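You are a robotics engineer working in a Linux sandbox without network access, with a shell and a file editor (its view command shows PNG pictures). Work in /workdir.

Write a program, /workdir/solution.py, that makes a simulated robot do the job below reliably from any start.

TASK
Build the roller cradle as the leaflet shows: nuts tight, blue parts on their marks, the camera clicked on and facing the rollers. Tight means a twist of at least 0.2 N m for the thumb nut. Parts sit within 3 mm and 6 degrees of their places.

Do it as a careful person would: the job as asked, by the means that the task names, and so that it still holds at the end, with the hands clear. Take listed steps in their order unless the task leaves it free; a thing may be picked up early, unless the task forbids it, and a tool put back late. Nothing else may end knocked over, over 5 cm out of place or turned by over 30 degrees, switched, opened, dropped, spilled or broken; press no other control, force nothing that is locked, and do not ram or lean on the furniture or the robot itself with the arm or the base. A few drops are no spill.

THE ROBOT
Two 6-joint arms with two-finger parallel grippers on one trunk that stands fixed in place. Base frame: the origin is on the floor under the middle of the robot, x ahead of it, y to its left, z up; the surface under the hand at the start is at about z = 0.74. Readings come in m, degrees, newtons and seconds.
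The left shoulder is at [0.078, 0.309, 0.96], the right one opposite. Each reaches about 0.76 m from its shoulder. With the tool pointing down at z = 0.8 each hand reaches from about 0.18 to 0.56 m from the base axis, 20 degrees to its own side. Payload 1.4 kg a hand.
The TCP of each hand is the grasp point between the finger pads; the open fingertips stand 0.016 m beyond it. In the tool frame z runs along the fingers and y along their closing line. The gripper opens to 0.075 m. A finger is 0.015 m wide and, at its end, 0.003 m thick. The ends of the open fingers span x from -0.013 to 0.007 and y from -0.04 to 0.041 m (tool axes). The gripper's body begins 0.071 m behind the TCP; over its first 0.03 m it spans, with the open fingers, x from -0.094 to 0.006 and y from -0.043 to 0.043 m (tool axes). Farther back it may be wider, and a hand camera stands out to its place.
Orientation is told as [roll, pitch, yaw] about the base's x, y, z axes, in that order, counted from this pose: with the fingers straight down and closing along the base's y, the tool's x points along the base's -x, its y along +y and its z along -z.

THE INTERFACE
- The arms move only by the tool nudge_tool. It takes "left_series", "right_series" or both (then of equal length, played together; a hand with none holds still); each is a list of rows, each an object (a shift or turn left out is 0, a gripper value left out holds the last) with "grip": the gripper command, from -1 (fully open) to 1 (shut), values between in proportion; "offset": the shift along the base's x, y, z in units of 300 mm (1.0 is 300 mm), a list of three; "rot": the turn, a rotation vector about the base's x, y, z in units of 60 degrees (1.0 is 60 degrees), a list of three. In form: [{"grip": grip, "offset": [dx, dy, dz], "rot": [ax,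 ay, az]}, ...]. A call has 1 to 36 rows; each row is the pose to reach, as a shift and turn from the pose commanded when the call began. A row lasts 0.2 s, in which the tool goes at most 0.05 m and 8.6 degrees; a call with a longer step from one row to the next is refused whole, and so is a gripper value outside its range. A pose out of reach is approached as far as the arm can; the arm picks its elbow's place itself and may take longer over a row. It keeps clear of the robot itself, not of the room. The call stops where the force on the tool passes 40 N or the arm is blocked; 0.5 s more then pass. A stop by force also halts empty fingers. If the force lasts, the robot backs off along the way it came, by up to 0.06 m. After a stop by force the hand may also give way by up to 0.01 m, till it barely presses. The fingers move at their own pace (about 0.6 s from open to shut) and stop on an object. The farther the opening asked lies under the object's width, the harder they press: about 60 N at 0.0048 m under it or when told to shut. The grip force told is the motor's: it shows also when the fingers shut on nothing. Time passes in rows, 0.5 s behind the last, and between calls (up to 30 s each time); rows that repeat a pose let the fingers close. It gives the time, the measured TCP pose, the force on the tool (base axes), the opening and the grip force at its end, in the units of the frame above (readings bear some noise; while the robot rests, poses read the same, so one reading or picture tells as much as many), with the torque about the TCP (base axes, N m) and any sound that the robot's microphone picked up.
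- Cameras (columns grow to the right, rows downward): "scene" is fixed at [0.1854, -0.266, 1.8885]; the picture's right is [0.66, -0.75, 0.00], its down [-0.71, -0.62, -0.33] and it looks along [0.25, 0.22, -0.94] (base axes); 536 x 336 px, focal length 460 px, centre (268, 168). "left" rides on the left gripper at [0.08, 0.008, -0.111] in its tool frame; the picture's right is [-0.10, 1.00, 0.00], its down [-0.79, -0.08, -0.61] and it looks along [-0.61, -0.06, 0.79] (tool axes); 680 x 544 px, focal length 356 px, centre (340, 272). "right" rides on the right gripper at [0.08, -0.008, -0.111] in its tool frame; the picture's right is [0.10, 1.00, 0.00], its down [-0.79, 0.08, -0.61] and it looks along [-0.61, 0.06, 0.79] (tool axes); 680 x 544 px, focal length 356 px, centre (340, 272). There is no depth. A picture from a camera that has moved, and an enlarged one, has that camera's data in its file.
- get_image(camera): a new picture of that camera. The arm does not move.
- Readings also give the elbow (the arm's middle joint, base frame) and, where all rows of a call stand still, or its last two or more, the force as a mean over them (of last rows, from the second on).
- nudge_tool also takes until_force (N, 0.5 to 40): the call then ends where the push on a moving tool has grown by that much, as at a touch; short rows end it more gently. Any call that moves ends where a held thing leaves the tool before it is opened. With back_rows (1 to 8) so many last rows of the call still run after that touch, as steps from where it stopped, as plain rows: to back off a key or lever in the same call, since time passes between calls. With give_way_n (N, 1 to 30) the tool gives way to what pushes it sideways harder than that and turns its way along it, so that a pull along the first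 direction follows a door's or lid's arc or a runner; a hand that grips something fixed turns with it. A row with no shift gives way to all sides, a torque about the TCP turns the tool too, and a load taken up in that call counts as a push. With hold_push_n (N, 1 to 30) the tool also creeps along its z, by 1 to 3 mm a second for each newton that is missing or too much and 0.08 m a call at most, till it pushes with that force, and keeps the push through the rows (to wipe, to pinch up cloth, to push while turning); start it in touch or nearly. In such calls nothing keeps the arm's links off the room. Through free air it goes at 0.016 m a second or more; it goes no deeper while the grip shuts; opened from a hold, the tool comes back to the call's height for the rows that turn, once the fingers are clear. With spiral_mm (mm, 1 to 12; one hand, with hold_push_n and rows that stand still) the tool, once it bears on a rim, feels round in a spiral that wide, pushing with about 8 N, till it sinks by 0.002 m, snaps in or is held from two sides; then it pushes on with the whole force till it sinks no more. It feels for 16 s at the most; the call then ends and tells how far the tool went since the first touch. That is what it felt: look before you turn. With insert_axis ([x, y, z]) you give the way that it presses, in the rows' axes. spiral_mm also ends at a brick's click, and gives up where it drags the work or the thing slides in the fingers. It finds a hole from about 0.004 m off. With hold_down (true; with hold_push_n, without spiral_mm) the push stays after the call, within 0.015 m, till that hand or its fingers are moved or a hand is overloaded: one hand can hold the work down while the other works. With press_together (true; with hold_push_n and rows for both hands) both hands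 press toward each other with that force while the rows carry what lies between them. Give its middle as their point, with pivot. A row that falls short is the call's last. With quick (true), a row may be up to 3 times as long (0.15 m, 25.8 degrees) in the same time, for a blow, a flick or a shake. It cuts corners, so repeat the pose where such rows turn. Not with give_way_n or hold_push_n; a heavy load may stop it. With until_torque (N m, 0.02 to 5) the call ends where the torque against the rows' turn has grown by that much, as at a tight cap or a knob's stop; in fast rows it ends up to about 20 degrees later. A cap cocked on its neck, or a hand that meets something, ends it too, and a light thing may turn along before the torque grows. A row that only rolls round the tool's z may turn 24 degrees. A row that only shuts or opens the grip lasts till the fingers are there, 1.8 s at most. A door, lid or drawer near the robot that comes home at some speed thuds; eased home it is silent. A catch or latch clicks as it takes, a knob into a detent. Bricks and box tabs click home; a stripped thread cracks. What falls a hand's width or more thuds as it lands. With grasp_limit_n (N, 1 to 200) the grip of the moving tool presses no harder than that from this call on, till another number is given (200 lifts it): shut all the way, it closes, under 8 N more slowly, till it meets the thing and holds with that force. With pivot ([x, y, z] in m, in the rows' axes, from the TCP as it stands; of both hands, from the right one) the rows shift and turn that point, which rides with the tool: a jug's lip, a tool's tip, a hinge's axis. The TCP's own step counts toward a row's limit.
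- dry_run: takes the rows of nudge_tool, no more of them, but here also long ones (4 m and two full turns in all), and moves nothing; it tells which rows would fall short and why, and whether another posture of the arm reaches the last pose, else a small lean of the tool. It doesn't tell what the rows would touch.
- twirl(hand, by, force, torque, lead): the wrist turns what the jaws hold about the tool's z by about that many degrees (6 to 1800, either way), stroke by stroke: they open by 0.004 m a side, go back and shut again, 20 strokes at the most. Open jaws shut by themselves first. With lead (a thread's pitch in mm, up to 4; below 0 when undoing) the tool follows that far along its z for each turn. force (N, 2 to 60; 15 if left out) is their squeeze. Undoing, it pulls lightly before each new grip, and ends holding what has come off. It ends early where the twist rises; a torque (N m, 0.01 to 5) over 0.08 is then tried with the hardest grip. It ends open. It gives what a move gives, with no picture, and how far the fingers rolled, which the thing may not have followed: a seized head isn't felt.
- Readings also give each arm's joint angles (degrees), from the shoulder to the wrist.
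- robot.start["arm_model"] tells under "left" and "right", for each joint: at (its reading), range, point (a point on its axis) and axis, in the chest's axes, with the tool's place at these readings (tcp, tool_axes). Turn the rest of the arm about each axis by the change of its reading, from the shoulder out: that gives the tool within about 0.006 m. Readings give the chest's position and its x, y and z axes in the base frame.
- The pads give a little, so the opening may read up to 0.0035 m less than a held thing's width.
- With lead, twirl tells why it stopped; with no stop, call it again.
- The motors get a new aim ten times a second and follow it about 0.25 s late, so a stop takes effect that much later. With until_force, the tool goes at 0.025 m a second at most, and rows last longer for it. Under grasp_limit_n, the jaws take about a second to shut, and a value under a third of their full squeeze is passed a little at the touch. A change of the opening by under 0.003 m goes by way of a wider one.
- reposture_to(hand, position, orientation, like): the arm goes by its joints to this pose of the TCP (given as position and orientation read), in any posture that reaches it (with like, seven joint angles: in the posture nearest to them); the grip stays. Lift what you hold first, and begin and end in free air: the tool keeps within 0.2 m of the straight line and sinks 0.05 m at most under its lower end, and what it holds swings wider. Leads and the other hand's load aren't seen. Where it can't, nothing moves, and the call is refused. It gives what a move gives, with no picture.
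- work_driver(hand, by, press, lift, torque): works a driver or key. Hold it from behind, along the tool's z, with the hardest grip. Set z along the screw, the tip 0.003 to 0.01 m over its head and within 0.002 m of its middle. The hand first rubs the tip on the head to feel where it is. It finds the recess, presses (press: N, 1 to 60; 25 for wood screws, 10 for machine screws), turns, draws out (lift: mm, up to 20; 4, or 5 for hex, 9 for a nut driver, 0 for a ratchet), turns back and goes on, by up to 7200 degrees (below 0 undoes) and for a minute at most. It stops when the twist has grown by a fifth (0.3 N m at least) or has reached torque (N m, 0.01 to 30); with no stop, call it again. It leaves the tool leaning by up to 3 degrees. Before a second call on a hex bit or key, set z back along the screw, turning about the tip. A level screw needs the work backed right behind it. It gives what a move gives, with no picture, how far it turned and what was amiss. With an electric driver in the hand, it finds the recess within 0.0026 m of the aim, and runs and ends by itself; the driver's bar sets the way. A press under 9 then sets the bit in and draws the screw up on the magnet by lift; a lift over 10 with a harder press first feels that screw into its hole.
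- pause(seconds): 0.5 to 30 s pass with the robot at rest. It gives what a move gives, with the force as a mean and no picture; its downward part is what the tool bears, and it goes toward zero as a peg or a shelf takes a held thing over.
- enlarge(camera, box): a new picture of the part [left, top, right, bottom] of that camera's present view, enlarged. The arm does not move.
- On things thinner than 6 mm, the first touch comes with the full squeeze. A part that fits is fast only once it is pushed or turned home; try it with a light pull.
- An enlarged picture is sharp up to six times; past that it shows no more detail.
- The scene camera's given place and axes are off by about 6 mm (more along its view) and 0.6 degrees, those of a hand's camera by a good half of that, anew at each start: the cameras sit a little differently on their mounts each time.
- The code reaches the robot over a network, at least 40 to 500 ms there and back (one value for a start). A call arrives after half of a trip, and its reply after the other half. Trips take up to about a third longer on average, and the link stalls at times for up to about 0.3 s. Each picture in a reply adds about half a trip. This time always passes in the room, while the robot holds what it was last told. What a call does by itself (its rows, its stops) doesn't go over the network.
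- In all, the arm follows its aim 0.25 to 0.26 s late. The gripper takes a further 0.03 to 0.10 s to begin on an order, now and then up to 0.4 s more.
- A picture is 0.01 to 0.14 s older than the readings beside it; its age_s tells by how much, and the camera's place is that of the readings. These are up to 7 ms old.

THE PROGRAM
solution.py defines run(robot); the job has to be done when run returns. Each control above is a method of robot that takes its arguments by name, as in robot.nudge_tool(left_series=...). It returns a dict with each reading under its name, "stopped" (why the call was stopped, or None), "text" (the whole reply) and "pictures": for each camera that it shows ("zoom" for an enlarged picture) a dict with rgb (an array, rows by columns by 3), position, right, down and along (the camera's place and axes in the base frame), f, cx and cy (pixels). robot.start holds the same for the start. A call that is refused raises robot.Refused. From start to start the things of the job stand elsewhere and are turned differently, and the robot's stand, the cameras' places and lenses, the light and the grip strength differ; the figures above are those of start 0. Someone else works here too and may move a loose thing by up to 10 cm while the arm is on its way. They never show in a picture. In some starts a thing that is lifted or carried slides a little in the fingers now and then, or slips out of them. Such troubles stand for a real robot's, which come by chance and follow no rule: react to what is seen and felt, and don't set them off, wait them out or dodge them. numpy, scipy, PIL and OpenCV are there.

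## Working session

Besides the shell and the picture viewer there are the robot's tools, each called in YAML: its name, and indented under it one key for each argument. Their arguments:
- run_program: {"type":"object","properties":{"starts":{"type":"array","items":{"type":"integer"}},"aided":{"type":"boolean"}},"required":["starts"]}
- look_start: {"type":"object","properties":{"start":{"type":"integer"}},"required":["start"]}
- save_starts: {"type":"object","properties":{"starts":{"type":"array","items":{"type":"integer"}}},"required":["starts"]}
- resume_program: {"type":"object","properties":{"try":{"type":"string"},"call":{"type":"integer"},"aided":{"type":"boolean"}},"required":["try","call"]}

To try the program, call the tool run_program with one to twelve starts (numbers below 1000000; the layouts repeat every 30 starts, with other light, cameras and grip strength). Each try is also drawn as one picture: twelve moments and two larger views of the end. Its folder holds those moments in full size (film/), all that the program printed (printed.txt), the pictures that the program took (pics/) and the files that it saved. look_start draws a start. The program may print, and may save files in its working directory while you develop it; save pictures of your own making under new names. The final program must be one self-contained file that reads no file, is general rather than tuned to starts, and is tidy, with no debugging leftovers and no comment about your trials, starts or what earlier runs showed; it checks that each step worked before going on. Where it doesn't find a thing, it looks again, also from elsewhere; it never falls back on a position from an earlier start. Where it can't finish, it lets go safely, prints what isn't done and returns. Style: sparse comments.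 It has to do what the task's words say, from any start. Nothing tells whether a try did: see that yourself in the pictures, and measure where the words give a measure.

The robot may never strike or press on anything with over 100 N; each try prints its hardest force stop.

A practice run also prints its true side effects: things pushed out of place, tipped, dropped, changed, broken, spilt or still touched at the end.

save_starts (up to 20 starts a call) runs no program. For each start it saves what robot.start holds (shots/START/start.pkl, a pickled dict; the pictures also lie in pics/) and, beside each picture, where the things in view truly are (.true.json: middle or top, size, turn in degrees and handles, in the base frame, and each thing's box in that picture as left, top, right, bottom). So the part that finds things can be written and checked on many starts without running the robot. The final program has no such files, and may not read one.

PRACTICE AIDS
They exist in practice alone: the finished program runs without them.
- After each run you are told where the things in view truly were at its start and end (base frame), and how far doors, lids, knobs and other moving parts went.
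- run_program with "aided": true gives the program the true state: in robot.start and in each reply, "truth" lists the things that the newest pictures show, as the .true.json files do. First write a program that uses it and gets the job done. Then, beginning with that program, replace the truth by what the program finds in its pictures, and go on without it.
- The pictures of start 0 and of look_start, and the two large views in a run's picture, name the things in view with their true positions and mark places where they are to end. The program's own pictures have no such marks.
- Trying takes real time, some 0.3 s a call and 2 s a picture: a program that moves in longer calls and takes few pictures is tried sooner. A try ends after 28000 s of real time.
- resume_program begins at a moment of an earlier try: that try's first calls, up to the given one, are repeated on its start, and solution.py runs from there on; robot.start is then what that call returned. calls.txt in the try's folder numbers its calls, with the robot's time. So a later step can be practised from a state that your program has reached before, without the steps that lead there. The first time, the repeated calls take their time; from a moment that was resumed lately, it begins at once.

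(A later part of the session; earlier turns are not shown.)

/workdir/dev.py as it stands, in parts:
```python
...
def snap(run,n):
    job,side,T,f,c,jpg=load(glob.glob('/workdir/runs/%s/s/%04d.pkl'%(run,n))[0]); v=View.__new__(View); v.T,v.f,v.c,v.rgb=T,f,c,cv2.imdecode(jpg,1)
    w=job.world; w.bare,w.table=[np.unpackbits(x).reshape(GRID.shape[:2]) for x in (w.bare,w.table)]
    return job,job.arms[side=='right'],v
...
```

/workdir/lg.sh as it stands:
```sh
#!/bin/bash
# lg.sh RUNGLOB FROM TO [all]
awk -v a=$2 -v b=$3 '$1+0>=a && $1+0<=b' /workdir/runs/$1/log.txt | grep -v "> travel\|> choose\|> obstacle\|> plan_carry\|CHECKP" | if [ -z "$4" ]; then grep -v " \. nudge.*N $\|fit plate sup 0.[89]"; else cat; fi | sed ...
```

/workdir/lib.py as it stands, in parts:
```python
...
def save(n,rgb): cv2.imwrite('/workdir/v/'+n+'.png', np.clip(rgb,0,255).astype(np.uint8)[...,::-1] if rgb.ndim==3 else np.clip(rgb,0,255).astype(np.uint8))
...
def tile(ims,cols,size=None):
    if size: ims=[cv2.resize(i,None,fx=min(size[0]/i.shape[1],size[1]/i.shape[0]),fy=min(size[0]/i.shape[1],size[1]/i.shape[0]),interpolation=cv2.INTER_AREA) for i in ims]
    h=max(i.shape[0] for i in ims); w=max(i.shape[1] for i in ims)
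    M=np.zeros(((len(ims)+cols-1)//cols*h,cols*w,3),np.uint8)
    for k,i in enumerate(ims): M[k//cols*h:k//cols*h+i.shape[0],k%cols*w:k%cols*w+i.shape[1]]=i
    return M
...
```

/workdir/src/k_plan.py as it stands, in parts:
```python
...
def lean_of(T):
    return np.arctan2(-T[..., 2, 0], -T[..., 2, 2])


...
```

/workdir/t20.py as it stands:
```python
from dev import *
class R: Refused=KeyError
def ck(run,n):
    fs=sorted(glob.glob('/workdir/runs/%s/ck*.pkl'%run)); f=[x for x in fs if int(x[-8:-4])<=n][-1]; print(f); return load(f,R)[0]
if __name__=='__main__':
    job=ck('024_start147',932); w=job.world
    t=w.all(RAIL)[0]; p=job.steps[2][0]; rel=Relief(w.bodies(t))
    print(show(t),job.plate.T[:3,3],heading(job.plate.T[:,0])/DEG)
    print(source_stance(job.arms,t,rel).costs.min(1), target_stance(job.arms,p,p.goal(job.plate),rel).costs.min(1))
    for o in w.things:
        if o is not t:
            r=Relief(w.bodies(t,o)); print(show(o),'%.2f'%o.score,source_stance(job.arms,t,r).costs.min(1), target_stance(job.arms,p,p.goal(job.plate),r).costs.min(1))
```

View /workdir/v/a.png

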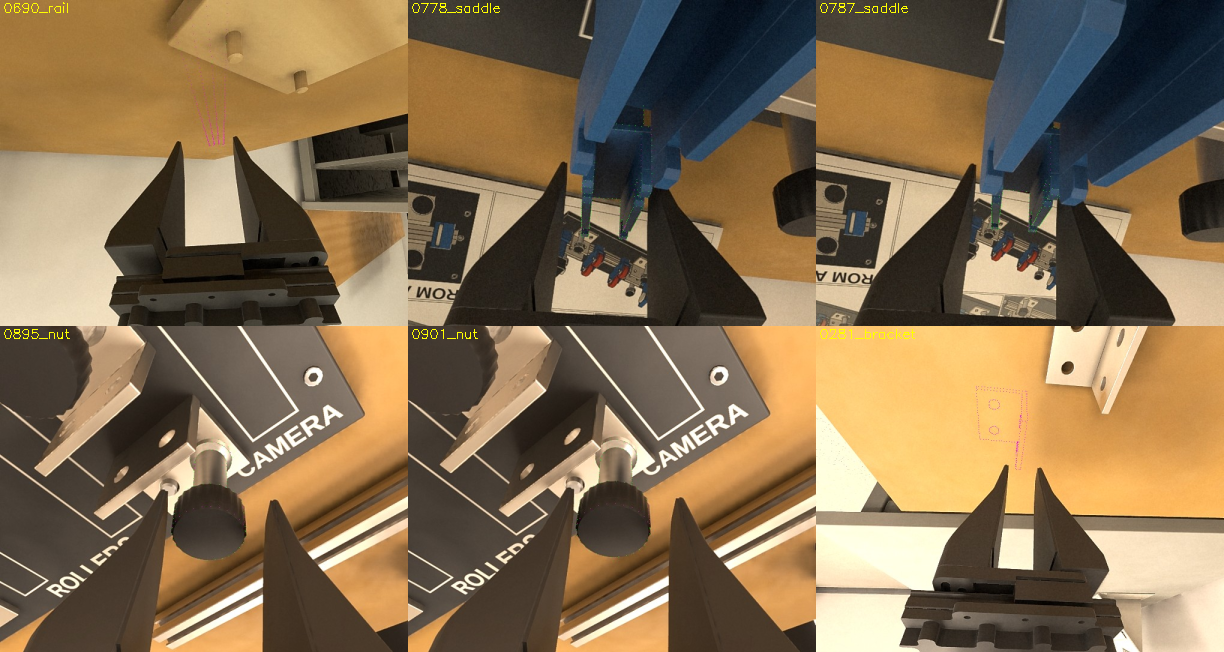

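```bash
cd /workdir && cat > t21.py <<'E'
from t20 import *
job,arm,v=snap('024_start147',901)
print(arm.q/DEG, (arm.aim-arm.q)/DEG, arm.cal.x[:2]/DEG)
job,arm,v=snap('024_start147',895)
print(arm.q/DEG, (arm.aim-arm.q)/DEG)
job,arm,v=snap('024_start144',174)
print(arm.q/DEG, (arm.aim-arm.q)/DEG, arm.width, lean_of(arm.tool)/DEG, arm.hold)
job,arm,v=snap('024_start136',778); v.rgb=v.rgb; c=v.colours; save('a',tile([v.rgb,(c[...,[BLACK,WOOD,BLUE]]*255).astype(np.uint8)]+[cv2.imread(f)[...,::-1] for f in ['runs/024_start144/o/0174_bracket.jpg','runs/024_start144/o/0189_bracket.jpg','runs/024_start144/o/0279_bracket.jpg','runs/024_start140/o/0192_bracket.jpg']],3,(480,384)))
E
python3 t21.py; W=120 ./lg.sh 024_start144 116 145 | head -40;  W=120 ./lg.sh 024_start140 175 196 all | tail -32
```

```text
[  26.417    50.5843   69.2856   56.9974    6.5922 -110.0243] [ 0.1077 -0.0628 -1.3807  1.0063  0.0595  0.1746] [[ 0.8221  2.1451 -1.8009  5.6966 -1.0146  0.6435]
 [ 0.      0.0199  0.0292  0.6883  0.9676  0.    ]]
[  26.4857   51.1255   68.2833   57.9767    6.6924 -109.684 ] [ 0.0531 -0.5842 -0.4571  0.055  -0.0501 -0.1729]
[  8.3002  31.736  115.4193  -5.0107  -6.0844   9.6014] [-0.0378 -0.1101 -0.0162 -0.215  -0.0119  0.238 ] 0.05 39.55559058202479 [[ 0.008  -0.7703 -0.6376  0.0012]
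 [-0.9999 -0.0107  0.0003 -0.0002]
 [-0.007   0.6375 -0.7704  0.0364]
 [ 0.      0.      0.      1.    ]]
 118 178.8 settle 6 [-0.8 -0.6 -1.3 0.2 3.1 0.3] -> [-0.7 -0.4 -0.5 0.1 0.3 0.2] 
 119 178.8 fit bracket sup 0.83 seen 92 d [-0.5 -0.1 0.1 0.1 -0.0 -0.0] x2 0
 123 183.0 settle 4 [-0.6 0.3 -6.7 0.0 0.4 0.3] -> [-1.5 -0.2 -0.1 -0.1 0.2 -0.1] FAIL
 128 188.5 settle 4 [-1.4 0.1 -7.4 0.0 0.4 -0.1] -> [-1.8 0.1 -1.2 -0.0 0.2 -0.1] FAIL
 132 192.3 settle 4 [-1.8 0.1 -6.2 -0.0 0.2 -0.1] -> [-1.7 -0.5 -4.3 -0.3 -0.1 -0.0] FAIL
 132 192.3 > press right
 133 193.7 < press 0.003849 
 134 195.1 > align right 0.019
 135 195.1 fit bracket sup 0.84 seen 92 d [0.0 0.1 -0.0 -0.1 -0.2 0.3] x2 0
 143 203.0 settle 8 [-1.5 -0.7 1.9 -0.2 0.2 -0.3] -> [-0.9 0.1 -0.6 -0.3 0.0 0.2] 
 144 203.0 fit bracket sup 0.84 seen 92 d [0.2 -0.1 -0.1 -0.1 0.3 -0.6] x2 0
 183 296.1 fit plate sup 0.89 seen 294 d [0.7 0.4 1.3 0.1 -0.1 -0.0] x2 18
 183 296.1 fit bracket sup 0.86 seen 135 d [-0.1 -0.1 0.0 0.0 -0.0 0.1] x2 0
 184 297.5 . nudge r 2 [537.0 -120.7 810.3] F [-0 1 -1] Tz 0.03 gap 3.6 54N 
 184 297.5 settle 1 [0.3 0.4 -5.7 0.3 0.2 -0.0] -> [0.5 -0.5 -1.1 0.0 0.0 -0.0] 
 185 299.0 . nudge r 4 [537.6 -122.1 808.0] F [1 0 -0] Tz 0.03 gap 3.6 54N 
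 186 300.0 . nudge r 2 [537.1 -121.5 801.7] F [0 -0 -1] Tz -0.02 gap 3.6 54N 
 186 300.0 settle 1 [0.1 -0.7 -7.0 -0.0 0.1 -0.0] -> [0.6 -0.6 -0.8 0.0 -0.1 -0.0] 
 187 301.1 . nudge r 2 [537.0 -120.8 796.9] F [1 -1 -0] Tz 0.03 gap 3.6 54N 
 187 301.1 settle 1 [0.6 -0.6 -5.8 0.0 -0.1 -0.0] -> [0.4 -0.6 -1.0 0.0 0.0 -0.2] 
 187 301.1 > press right
 188 302.4 . nudge r 3 [535.3 -120.5 795.2] F [6 -1 2] Tz -0.03 gap 3.6 54N 
 188 302.4 < press -0.0009747 
 188 302.4 > let_go right 0.0201
 189 303.2 . nudge r 1 [536.2 -120.2 795.1] F [-0 0 -0] Tz -0.03 gap 3.6 54N 
 190 304.3 . nudge r 1 [534.7 -120.3 795.0] F [-1 1 -1] Tz 0.02 gap 20.6 0N 
 191 306.1 . nudge r 6 [534.1 -121.2 820.6] F [1 0 -0] Tz -0.01 gap 20.6 0N 
 191 306.1 > accept right <bracket [535 -86 771]> <at bracket [95 -30]>
 192 306.1 fit plate sup 0.89 seen 365 d [-0.3 0.1 -0.4 -0.1 -0.0 -0.0] x2 4
 192 306.1 fit bracket sup 0.75 seen 160 d [-1.1 2.6 -0.8 0.8 0.0 1.5] x2 4
 192 306.1 TROUBLE the bracket is not in its place
 192 306.1 PRINT Trying again: the bracket is not in its place.
 192 306.1 > recover
 193 308.6 . nudge r 7 [533.9 -122.6 866.0] F [5 0 -2] Tz -0.02 gap 20.6 0N 
 193 308.6 > inspect
 193 308.6 > advance <at bracket [95 -30]>
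 193 308.6 < choose <bracket [536 -84 771]> 
 193 308.6 < plan_carry <carry right 0.9 w50 o66 lean 20 to [537 -86 752]> 
 193 308.6 > pick <bracket [536 -84 771]> <carry right 0.9 w50 o66 lean 20 to [537 -86 752]>
 194 313.6 . nudge r 18 [535.7 -92.4 834.4] F [1 0 0] Tz 0.03 gap 66.0 0N 
 195 313.6 fit plate sup 0.95 seen 350 d [0.0 -0.8 -0.2 0.0 0.1 -0.1] x2 3
 195 313.6 fit bracket sup 0.89 seen 136 d [0.9 -2.1 0.7 -0.8 -1.0 -0.7] x2 3
 196 315.3 . nudge r 3 [535.2 -95.8 814.4] F [-0 -1 -0] Tz 0.02 gap 66.0 0N [ WARN:0@0.873] global loadsave.cpp:275 findDecoder imread_('runs/024_start144/o/0189_bracket.jpg'): can't open/read file: check file path/integrity
Traceback (most recent call last):
  File "/workdir/t21.py", line 8, in <module>
    job,arm,v=snap('024_start136',778); v.rgb=v.rgb; c=v.colours; save('a',tile([v.rgb,(c[...,[BLACK,WOOD,BLUE]]*255).astype(np.uint8)]+[cv2.imread(f)[...,::-1] for f in ['runs/024_start144/o/0174_bracket.jpg','runs/024_start144/o/0189_bracket.jpg','runs/024_start144/o/0279_bracket.jpg','runs/024_start140/o/0192_bracket.jpg']],3,(480,384)))
                                                                                                                                         ~~~~~~~~~~~~~^^^^^^^^^^
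TypeError: 'NoneType' object is not subscriptable
```

View /workdir/v/a.png

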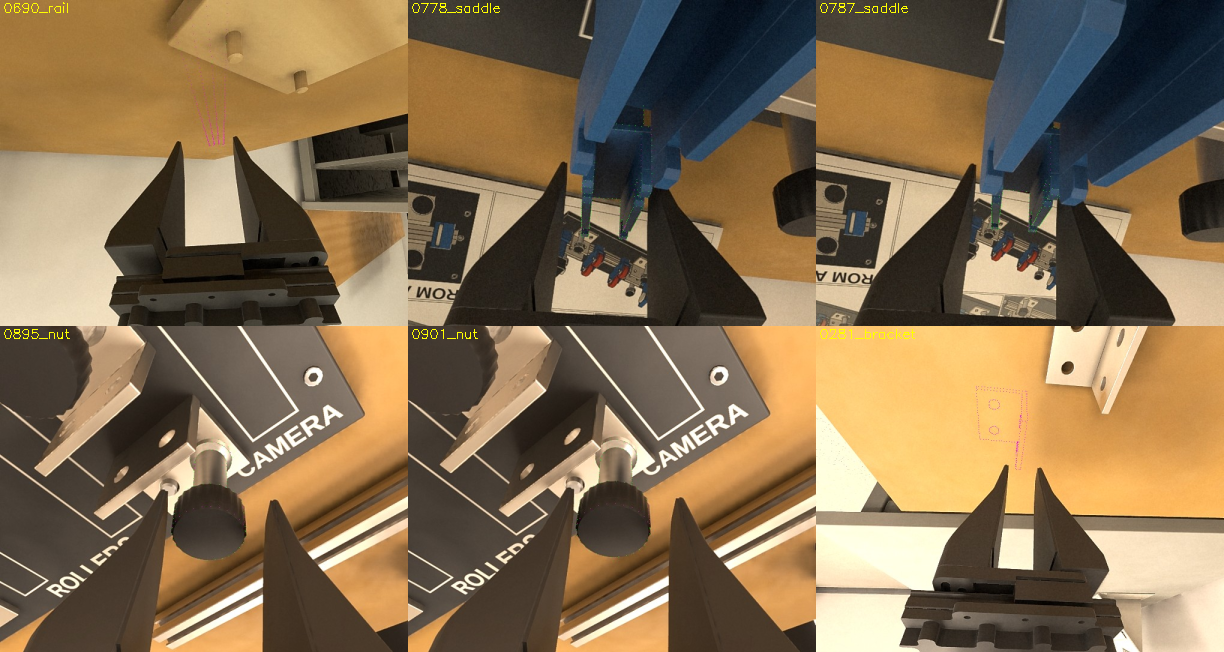

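```bash
cd /workdir && cat > t21.py <<'E'
from t20 import *
job,arm,v=snap('024_start136',778); c=v.colours
fs=sorted(glob.glob('runs/024_start144/o/*_bracket.jpg')); print([f[-16:-12] for f in fs if 80<int(f[-16:-12])<135])
save('a',tile([v.rgb,(c[...,[BLACK,WOOD,BLUE]]*255).astype(np.uint8)]+[cv2.imread(f)[...,::-1] for f in ['runs/024_start144/o/0119_bracket.jpg','runs/024_start144/o/0119_plate.jpg','runs/024_start144/o/0279_bracket.jpg','runs/024_start140/o/0192_bracket.jpg']],3,(600,480)))
E
python3 t21.py; W=120 ./lg.sh 024_start144 80 119 all | grep -v nudge | tail -32
```

```text
['0090', '0092', '0098', '0106', '0108', '0112', '0119']
 80 136.2 settle 3 [-1.2 -0.0 -7.2 -0.1 -0.3 0.0] -> [-0.7 -0.1 0.3 -0.3 -0.6 0.1] 
 84 140.2 settle 4 [-0.7 -0.1 -4.7 -0.3 -0.6 0.1] -> [-1.6 0.7 -2.4 -0.0 0.0 0.1] FAIL
 84 140.2 > press right
 85 141.4 < press 0.001953 
 85 141.4 > press right
 86 142.5 < press 0.002208 
 86 142.5 > let_go right 0.066
 89 146.5 > accept right <bracket [522 -61 774]> <at bracket [-95 30]>
 90 146.5 fit plate sup 0.88 seen 220 d [1.0 -0.4 0.2 -0.1 0.0 -0.1] x2 5
 90 146.5 fit bracket sup 0.91 seen 111 d [0.9 0.3 0.1 -0.0 -0.8 -0.5] x2 1
 90 146.5 BUILT <at bracket [-95 30]> [-0.2 1.1 0.1 0.8 -0.0 -0.5]
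 90 146.5 > advance <at bracket [95 30]>
 90 146.5 < choose <bracket [687 -381 760]> 
 90 146.5 < plan_carry <carry right 3.4 w50 o66 lean 45 to [523 -250 752]> 
 90 146.5 > pick <bracket [687 -381 760]> <carry right 3.4 w50 o66 lean 45 to [523 -250 752]>
 92 151.0 fit bracket sup 0.91 seen 98 d [-1.8 2.9 0.3 0.1 -0.1 0.6] x2 1
 96 155.8 settle 3 [-0.7 -0.2 -3.3 0.3 0.4 -0.1] -> [1.9 -1.5 2.5 -0.3 -0.5 -0.3] 
 98 157.6 fit bracket sup 0.79 seen 113 d [0.5 -0.1 0.5 0.4 -0.3 0.2] x2 2
 103 162.8 settle 5 [0.9 -0.0 -3.3 0.4 -0.5 0.3] -> [1.0 -0.3 0.7 -0.2 -0.1 -0.1] 
 106 166.3 fit bracket sup 0.72 seen 92 d [0.5 1.2 -1.1 1.1 -1.0 1.3] x2 3
 106 166.3 > seat right <at bracket [95 30]>
 107 169.2 > insert right <at bracket [95 30]> 0
 107 169.2 > align right 0.019
 108 169.2 fit plate sup 0.86 seen 233 d [0.3 0.7 1.0 -0.1 0.1 0.1] x2 5
 108 169.2 fit bracket sup 0.83 seen 92 d [-3.3 -0.7 1.0 -0.5 -0.8 -1.2] x2 7
 111 172.4 settle 3 [4.8 2.5 -9.3 0.3 0.1 1.4] -> [0.2 0.2 -0.4 0.3 0.1 0.1] 
 112 172.4 fit plate sup 0.84 seen 203 d [0.1 -0.8 0.2 -0.0 0.0 -0.0] x2 5
 112 172.4 fit bracket sup 0.78 seen 92 d [0.1 0.0 1.0 0.1 -3.0 -0.3] x2 1
 118 178.8 settle 6 [-0.8 -0.6 -1.3 0.2 3.1 0.3] -> [-0.7 -0.4 -0.5 0.1 0.3 0.2] 
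 119 178.8 fit plate sup 0.85 seen 199 d [-0.3 0.7 -0.1 -0.0 0.1 0.1] x2 3
 119 178.8 fit bracket sup 0.83 seen 92 d [-0.5 -0.1 0.1 0.1 -0.0 -0.0] x2 0
```

View /workdir/v/a.png

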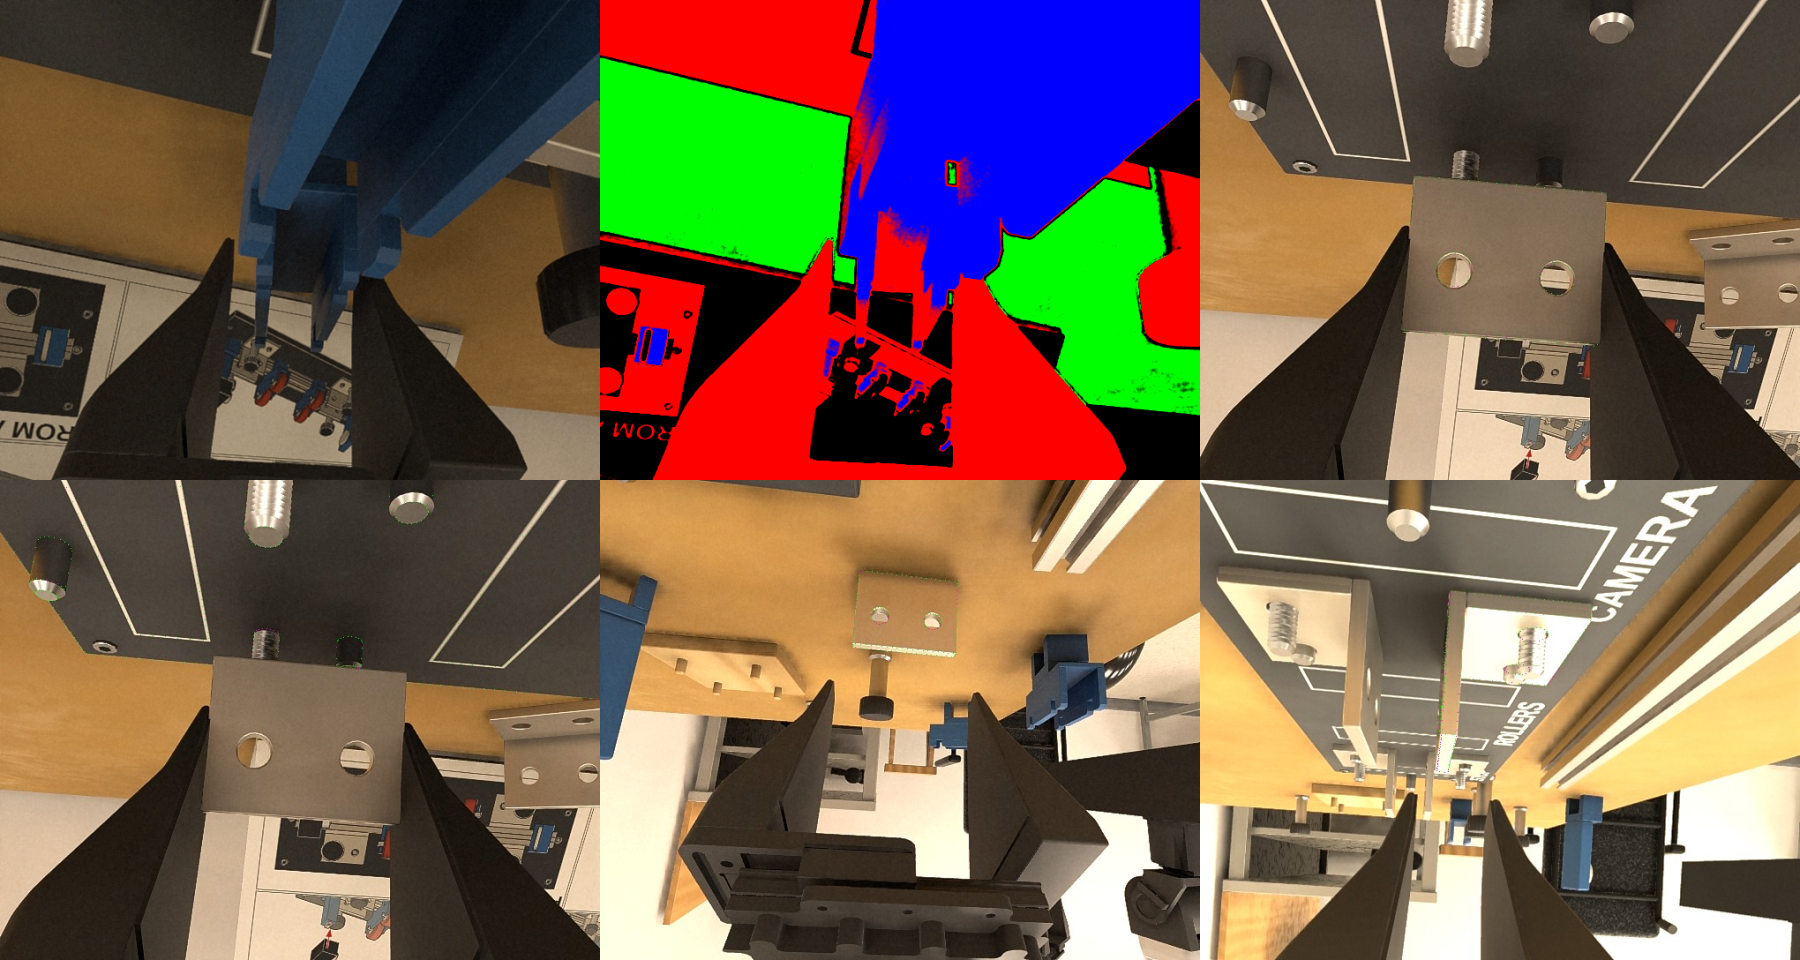

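```bash
cd /workdir && cat runs/024_start1{23,26,44}/printed.txt | grep -o "calls.*"; cat src/c_shape.py | sed -n 1,154p; grep -h "TROUBLE\|pick <thumb" runs/024_start132/log.txt | head -12 | cut -c1-120;  grep -h "TROUBLE\|pick <thumb" runs/024_start124/log.txt | head -9 | cut -c1-120
```

```text
calls 1012 pics 197 t 1625 real 1786 cpu 90 MB 405
calls 1427 pics 296 t 2116 real 2421 cpu 103 MB 399
calls 1339 pics 239 t 2033 real 2226 cpu 116 MB 397


# ---------------------------------------------------------------- shapes (drawn in millimetres)

WOOD, PALE, BLACK, METAL, BLUE, RED = range(6)


class Solid:
    """A convex piece of a thing."""

    def __init__(self, corners, colour, drawn=True, soft=False):
        self.corners, self.colour, self.drawn, self.soft = np.array(corners, float) * MM, colour, drawn, soft
        self.hull = ConvexHull(self.corners)
        self.planes = np.unique(np.round(self.hull.equations, 7), axis=0)
        self.centre = (self.corners.min(0) + self.corners.max(0)) / 2
        self.radius = np.linalg.norm(self.corners - self.centre, axis=1).max()

    def distance(self, points):
        return (points @ self.planes[:, :3].T + self.planes[:, 3]).max(-1)

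    def hides(self, eye, points):
        """Whether the solid stands between the eye and each point."""
        way = eye - points
        t = np.clip(((self.centre - points) * way).sum(1) / (way * way).sum(1), 0, 1)
        near = ((points + t[:, None] * way - self.centre) ** 2).sum(1) < self.radius ** 2
        if near.any():
            height = points[near] @ self.planes[:, :3].T + self.planes[:, 3] + 0.02 * MM
            rate = way[near] @ self.planes[:, :3].T + 1e-15
            t = -height / rate
            near[near] = np.where(rate < 0, t, 0).max(1).clip(0) < np.where(rate > 0, t, 1).min(1)
        return near

    def skin(self, step):
        """Points about `step` apart on the surface, and their normals."""
        points, normals = [], []
        for face, plane in zip(self.hull.simplices, self.hull.equations):
            a, b, c = self.corners[face]
            n = int(1.5 * max(norm(a - b), norm(b - c), norm(c - a)) / step) + 1
            i, j = np.nonzero(np.tri(n)[::-1])
            points.append(a + np.outer((i + 1 / 3) / n, b - a) + np.outer((j + 1 / 3) / n, c - a))
            normals.append(np.tile(plane[:3], (len(i), 1)))
        points, normals = np.vstack(points), np.vstack(normals)
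        order = np.argsort((((points / step) % 1 - 0.5) ** 2).sum(1))
        keep = order[np.unique(np.hstack([points // step, np.round(normals * 0.7)])[order], axis=0, return_index=True)[1]]
        return points[keep], normals[keep]

    def edges(self):
        normals = self.hull.equations[:, :3]
        for i, (face, others) in enumerate(zip(self.hull.simplices, self.hull.neighbors)):
            for k, j in enumerate(others):
                if j > i and normals[i] @ normals[j] < 0.9999:
                    yield self.corners[face[k - 1]], self.corners[face[k - 2]], normals[i], normals[j]


def box(xs, ys, zs, colour, drawn=True):
    return Solid(list(itertools.product(xs, ys, zs)), colour, drawn)


def soft_box(xs, ys, zs, radius, colour):
    """A box with rounded edges."""
    sides = np.sort([xs, ys, zs]) + (radius, -radius)
    return Solid([sides[range(3), k] + (2 * np.array(k) - 1) * radius * (0.414 + 0.586 * axis)
                  for k in itertools.product((0, 1), repeat=3) for axis in np.eye(3)], colour, soft=True)


def circle(centre, axis, radius, n=20):
    a = (np.arange(n) + 0.5) * 2 * math.pi / n
    u, v = np.eye(3)[(axis + 1) % 3], np.eye(3)[(axis + 2) % 3]
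    return np.array(centre) + radius * (1 + 2 / n ** 2) * (np.outer(np.cos(a), u) + np.outer(np.sin(a), v))


def lathe(centre, axis, profile, colour, n=20):
    """A round piece; profile lists (place along the axis, radius)."""
    return Solid(np.vstack([circle(np.array(centre) + np.eye(3)[axis] * h, axis, r, n) for h, r in profile]), colour)


def prism(xs, outline, colour):
    return Solid([(x, y, z) for x in xs for y, z in outline], colour)


def spread(a, b, step):
    n = max(1, round(norm(b - a) / step))
    return a + np.outer((np.arange(n) + 0.5) / n, b - a)


class Shape:
    """Convex pieces, and points on the edges that a camera may see: creases, outlines, holes and painted lines."""
    CREASE, ROUND, HOLLOW, HOLE, LINE = range(5)

    def __init__(self, solids, holes=(), lines=(), step=2.5):
        self.solids = solids
        self.corners = np.vstack([s.corners for s in solids])
        self.outer = Solid(self.corners / MM, solids[0].colour)
        self.corners = self.corners[self.outer.hull.vertices]
        self.centre, self.radius = self.outer.centre, self.outer.radius
        rows = []
        for solid in (s for s in solids if s.drawn):
            for a, b, n1, n2 in solid.edges():
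                kind = self.ROUND if solid.soft or n1 @ n2 > 0.84 else self.CREASE
                points = spread(a, b, step * MM)
                rows += [(p, unit(b - a), n1, n2, kind, solid.colour, norm(b - a) / len(points)) for p in points]
        for kind, loops in ((self.HOLE, holes), (self.LINE, lines)):
            for loop, normal in loops:
                loop = np.array(loop) * MM
                for a, b in zip(loop, np.roll(loop, 1, 0)):
                    points = spread(a, b, step * MM)
                    rows += [(p, unit(b - a), normal, normal, kind, METAL, norm(b - a) / len(points)) for p in points]
        columns = [np.array(c) for c in zip(*rows)]
        keep = self.sort_joints(*columns[:6])
        self.points, self.tangents, self.n1, self.n2, self.kind, self.colour, self.length = (c[keep] for c in columns)

    def sort_joints(self, points, tangents, n1, n2, kind, colour):
        """Drops edges buried where pieces meet flush, and marks those that lie in an inner corner."""
        a = (np.arange(24) + 0.5) * math.pi / 12
        ring = points[:, None] + 0.1 * MM * (np.cos(a)[:, None] * n1[:, None]
                                             + np.sin(a)[:, None] * np.cross(tangents, n1)[:, None])
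        filled = (self.distance(ring) < 0).sum(1)
        piece = kind <= self.ROUND
        kind[piece & (filled > 12)] = self.HOLLOW
        return ~piece | (kind == self.ROUND) | ((filled != 12) & (filled < 22))

    def distance(self, points):
        return np.min([s.distance(points) for s in self.solids], axis=0)

    def hides(self, T, eye, points):
        back = inv(T)
        eye, points = apply(back, eye), apply(back, points)
        hidden = self.outer.hides(eye, points)
        if hidden.any():
            hidden[hidden] = np.any([s.hides(eye, points[hidden]) for s in self.solids], axis=0)
        return hidden

    def facing(self, T, eye):
        """Indices of the edge points turned to the eye, and which of them lie on an outline."""
        way = apply(inv(T), eye) - self.points
        f1, f2 = (way * self.n1).sum(1) > 0, (way * self.n2).sum(1) > 0
        index = np.flatnonzero(np.where(self.kind == self.ROUND, f1 != f2, f1 | f2))
        return index, ((f1 != f2) & (self.kind <= self.ROUND))[index]

    @cached_property
    def skin(self):
        """Points just off the surface, with normals and materials."""
        pieces = [s.skin(math.sqrt(self.outer.hull.area / 150)) for s in self.solids]
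        points, normals = (np.vstack(c) for c in zip(*pieces))
        colours = np.repeat([s.colour for s in self.solids], [len(p) for p, _ in pieces])
        points = points + 0.2 * MM * normals
        keep = self.distance(points) > 0
        return points[keep], normals[keep], colours[keep]

    def skin_in_sight(self, T, eye):
        points, normals, colours = self.skin
        i = np.flatnonzero((unit(apply(inv(T), eye) - points) * normals).sum(1) > 0.25)
        i = i[~self.hides(T, eye, apply(T, points[i]))]
        return points[i], colours[i]
 211  371.4    TROUBLE stopped in row 15 (right hand): the held thing left the tool; the commanded pose is now the measu
 284  514.7  > pick <thumb nut [388 340 766]> <carry left 2.7 w26 o42 lean 25 to [587 160 756]>
 460  978.9  > pick <thumb nut [438 112 766]> <carry right 3.7 w26 o42 lean 35 to [585 -56 756]>
 464  996.2   TROUBLE the thumb nut is not where it was
 483 1035.8  > pick <thumb nut [438 112 766]> <carry right 3.8 w26 o42 lean 35 to [585 -56 756]>
 487 1053.0   TROUBLE the thumb nut is not where it was
 506 1092.7  > pick <thumb nut [438 112 766]> <carry right 3.7 w26 o42 lean 35 to [585 -56 756]>
 510 1110.5   TROUBLE the thumb nut is not where it was
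 529 1150.1  > pick <thumb nut [438 112 766]> <carry right 3.7 w26 o42 lean 35 to [585 -56 756]>
 533 1167.7   TROUBLE the thumb nut is not where it was
 552 1207.2  > pick <thumb nut [438 112 766]> <carry right 3.7 w26 o42 lean 35 to [585 -56 756]>
 556 1224.5   TROUBLE the thumb nut is not where it was
 178  333.3  > pick <thumb nut [465 337 778]> <carry left 2.5 w26 o42 lean 5 to [493 66 756]>
 292  581.3  > pick <thumb nut [336 32 766]> <carry right 0.3 w26 o42 lean 5 to [491 -150 756]>
 388  821.0  > pick <thumb nut [596 334 766]> <carry left 0.0 w26 o42 lean 15 to [420 67 756]>
 477 1034.6  > pick <thumb nut [527 188 766]> <carry left 6.2 w14 o30 lean -30 to [387 462 767]>
 479 1058.1   TROUBLE the thumb nut is not where it was
 500 1092.8  > pick <thumb nut [527 188 766]> <carry left 6.2 w14 o30 lean -30 to [492 497 767]>
 502 1116.4   TROUBLE the thumb nut is not where it was
 521 1148.5  > pick <thumb nut [527 188 766]> <carry left 6.2 w14 o30 lean -30 to [492 497 767]>
 523 1172.3   TROUBLE the thumb nut is not where it was
```

```bash
cd /workdir && W=150 ./lg.sh 024_start132 207 222 | head -24; cat > t21.py <<'E'
from t20 import *
ims=[]
for run,n in (('024_start132',464),('024_start132',467),('024_start124',479),('024_start124',482)):
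    fs=sorted(int(f[-8:-4]) for f in glob.glob('runs/%s/s/*.pkl'%run)); n=min(fs,key=lambda k:abs(k-n)); print(n)
    job,arm,v=snap(run,n); ims.append(v.rgb)
save('a',tile(ims,2))
E
python3 t21.py
```

```text
 207 362.6 settle 8 [-0.3 0.5 -2.9 -0.4 -0.3 0.1] -> [-1.0 -0.8 -0.5 -0.0 0.3 0.0] 
 210 366.6 fit bracket sup 0.77 seen 158 d [-0.5 0.3 0.0 -0.9 0.4 -0.2] x2 1
 210 366.6 > seat right <at bracket [95 -30]>
 211 371.4 . nudge r 19 [521.2 -46.1 896.9] F [1 1 0] Tz 0.00 gap 0.0 39N STOP stopped in row 15 (right hand): the held thing left the tool; the comma
 211 371.4 TROUBLE stopped in row 15 (right hand): the held thing left the tool; the commanded pose is now the measured one
 211 371.4 PRINT Trying again: stopped in row 15 (right hand): the held thing left the tool; the commanded pose is now the measured one.
 211 371.4 > recover
 212 373.7 > inspect
 212 373.7 > scan_at
 214 376.6 fit post sup 0.94 seen 48 d [-0.6 0.8 -0.2 0.2 -0.3 0.1] x2 1
 214 376.6 fit rail sup 0.99 seen 140 d [-1.2 0.2 0.3 0.1 0.0 0.1] x2 0
 214 376.6 fit nut sup 0.44 seen 36 d [-1.3 -12.2 -0.2 -0.0 0.0 2.0] x2 3
 214 376.6 > overview
464
469
479
482
```

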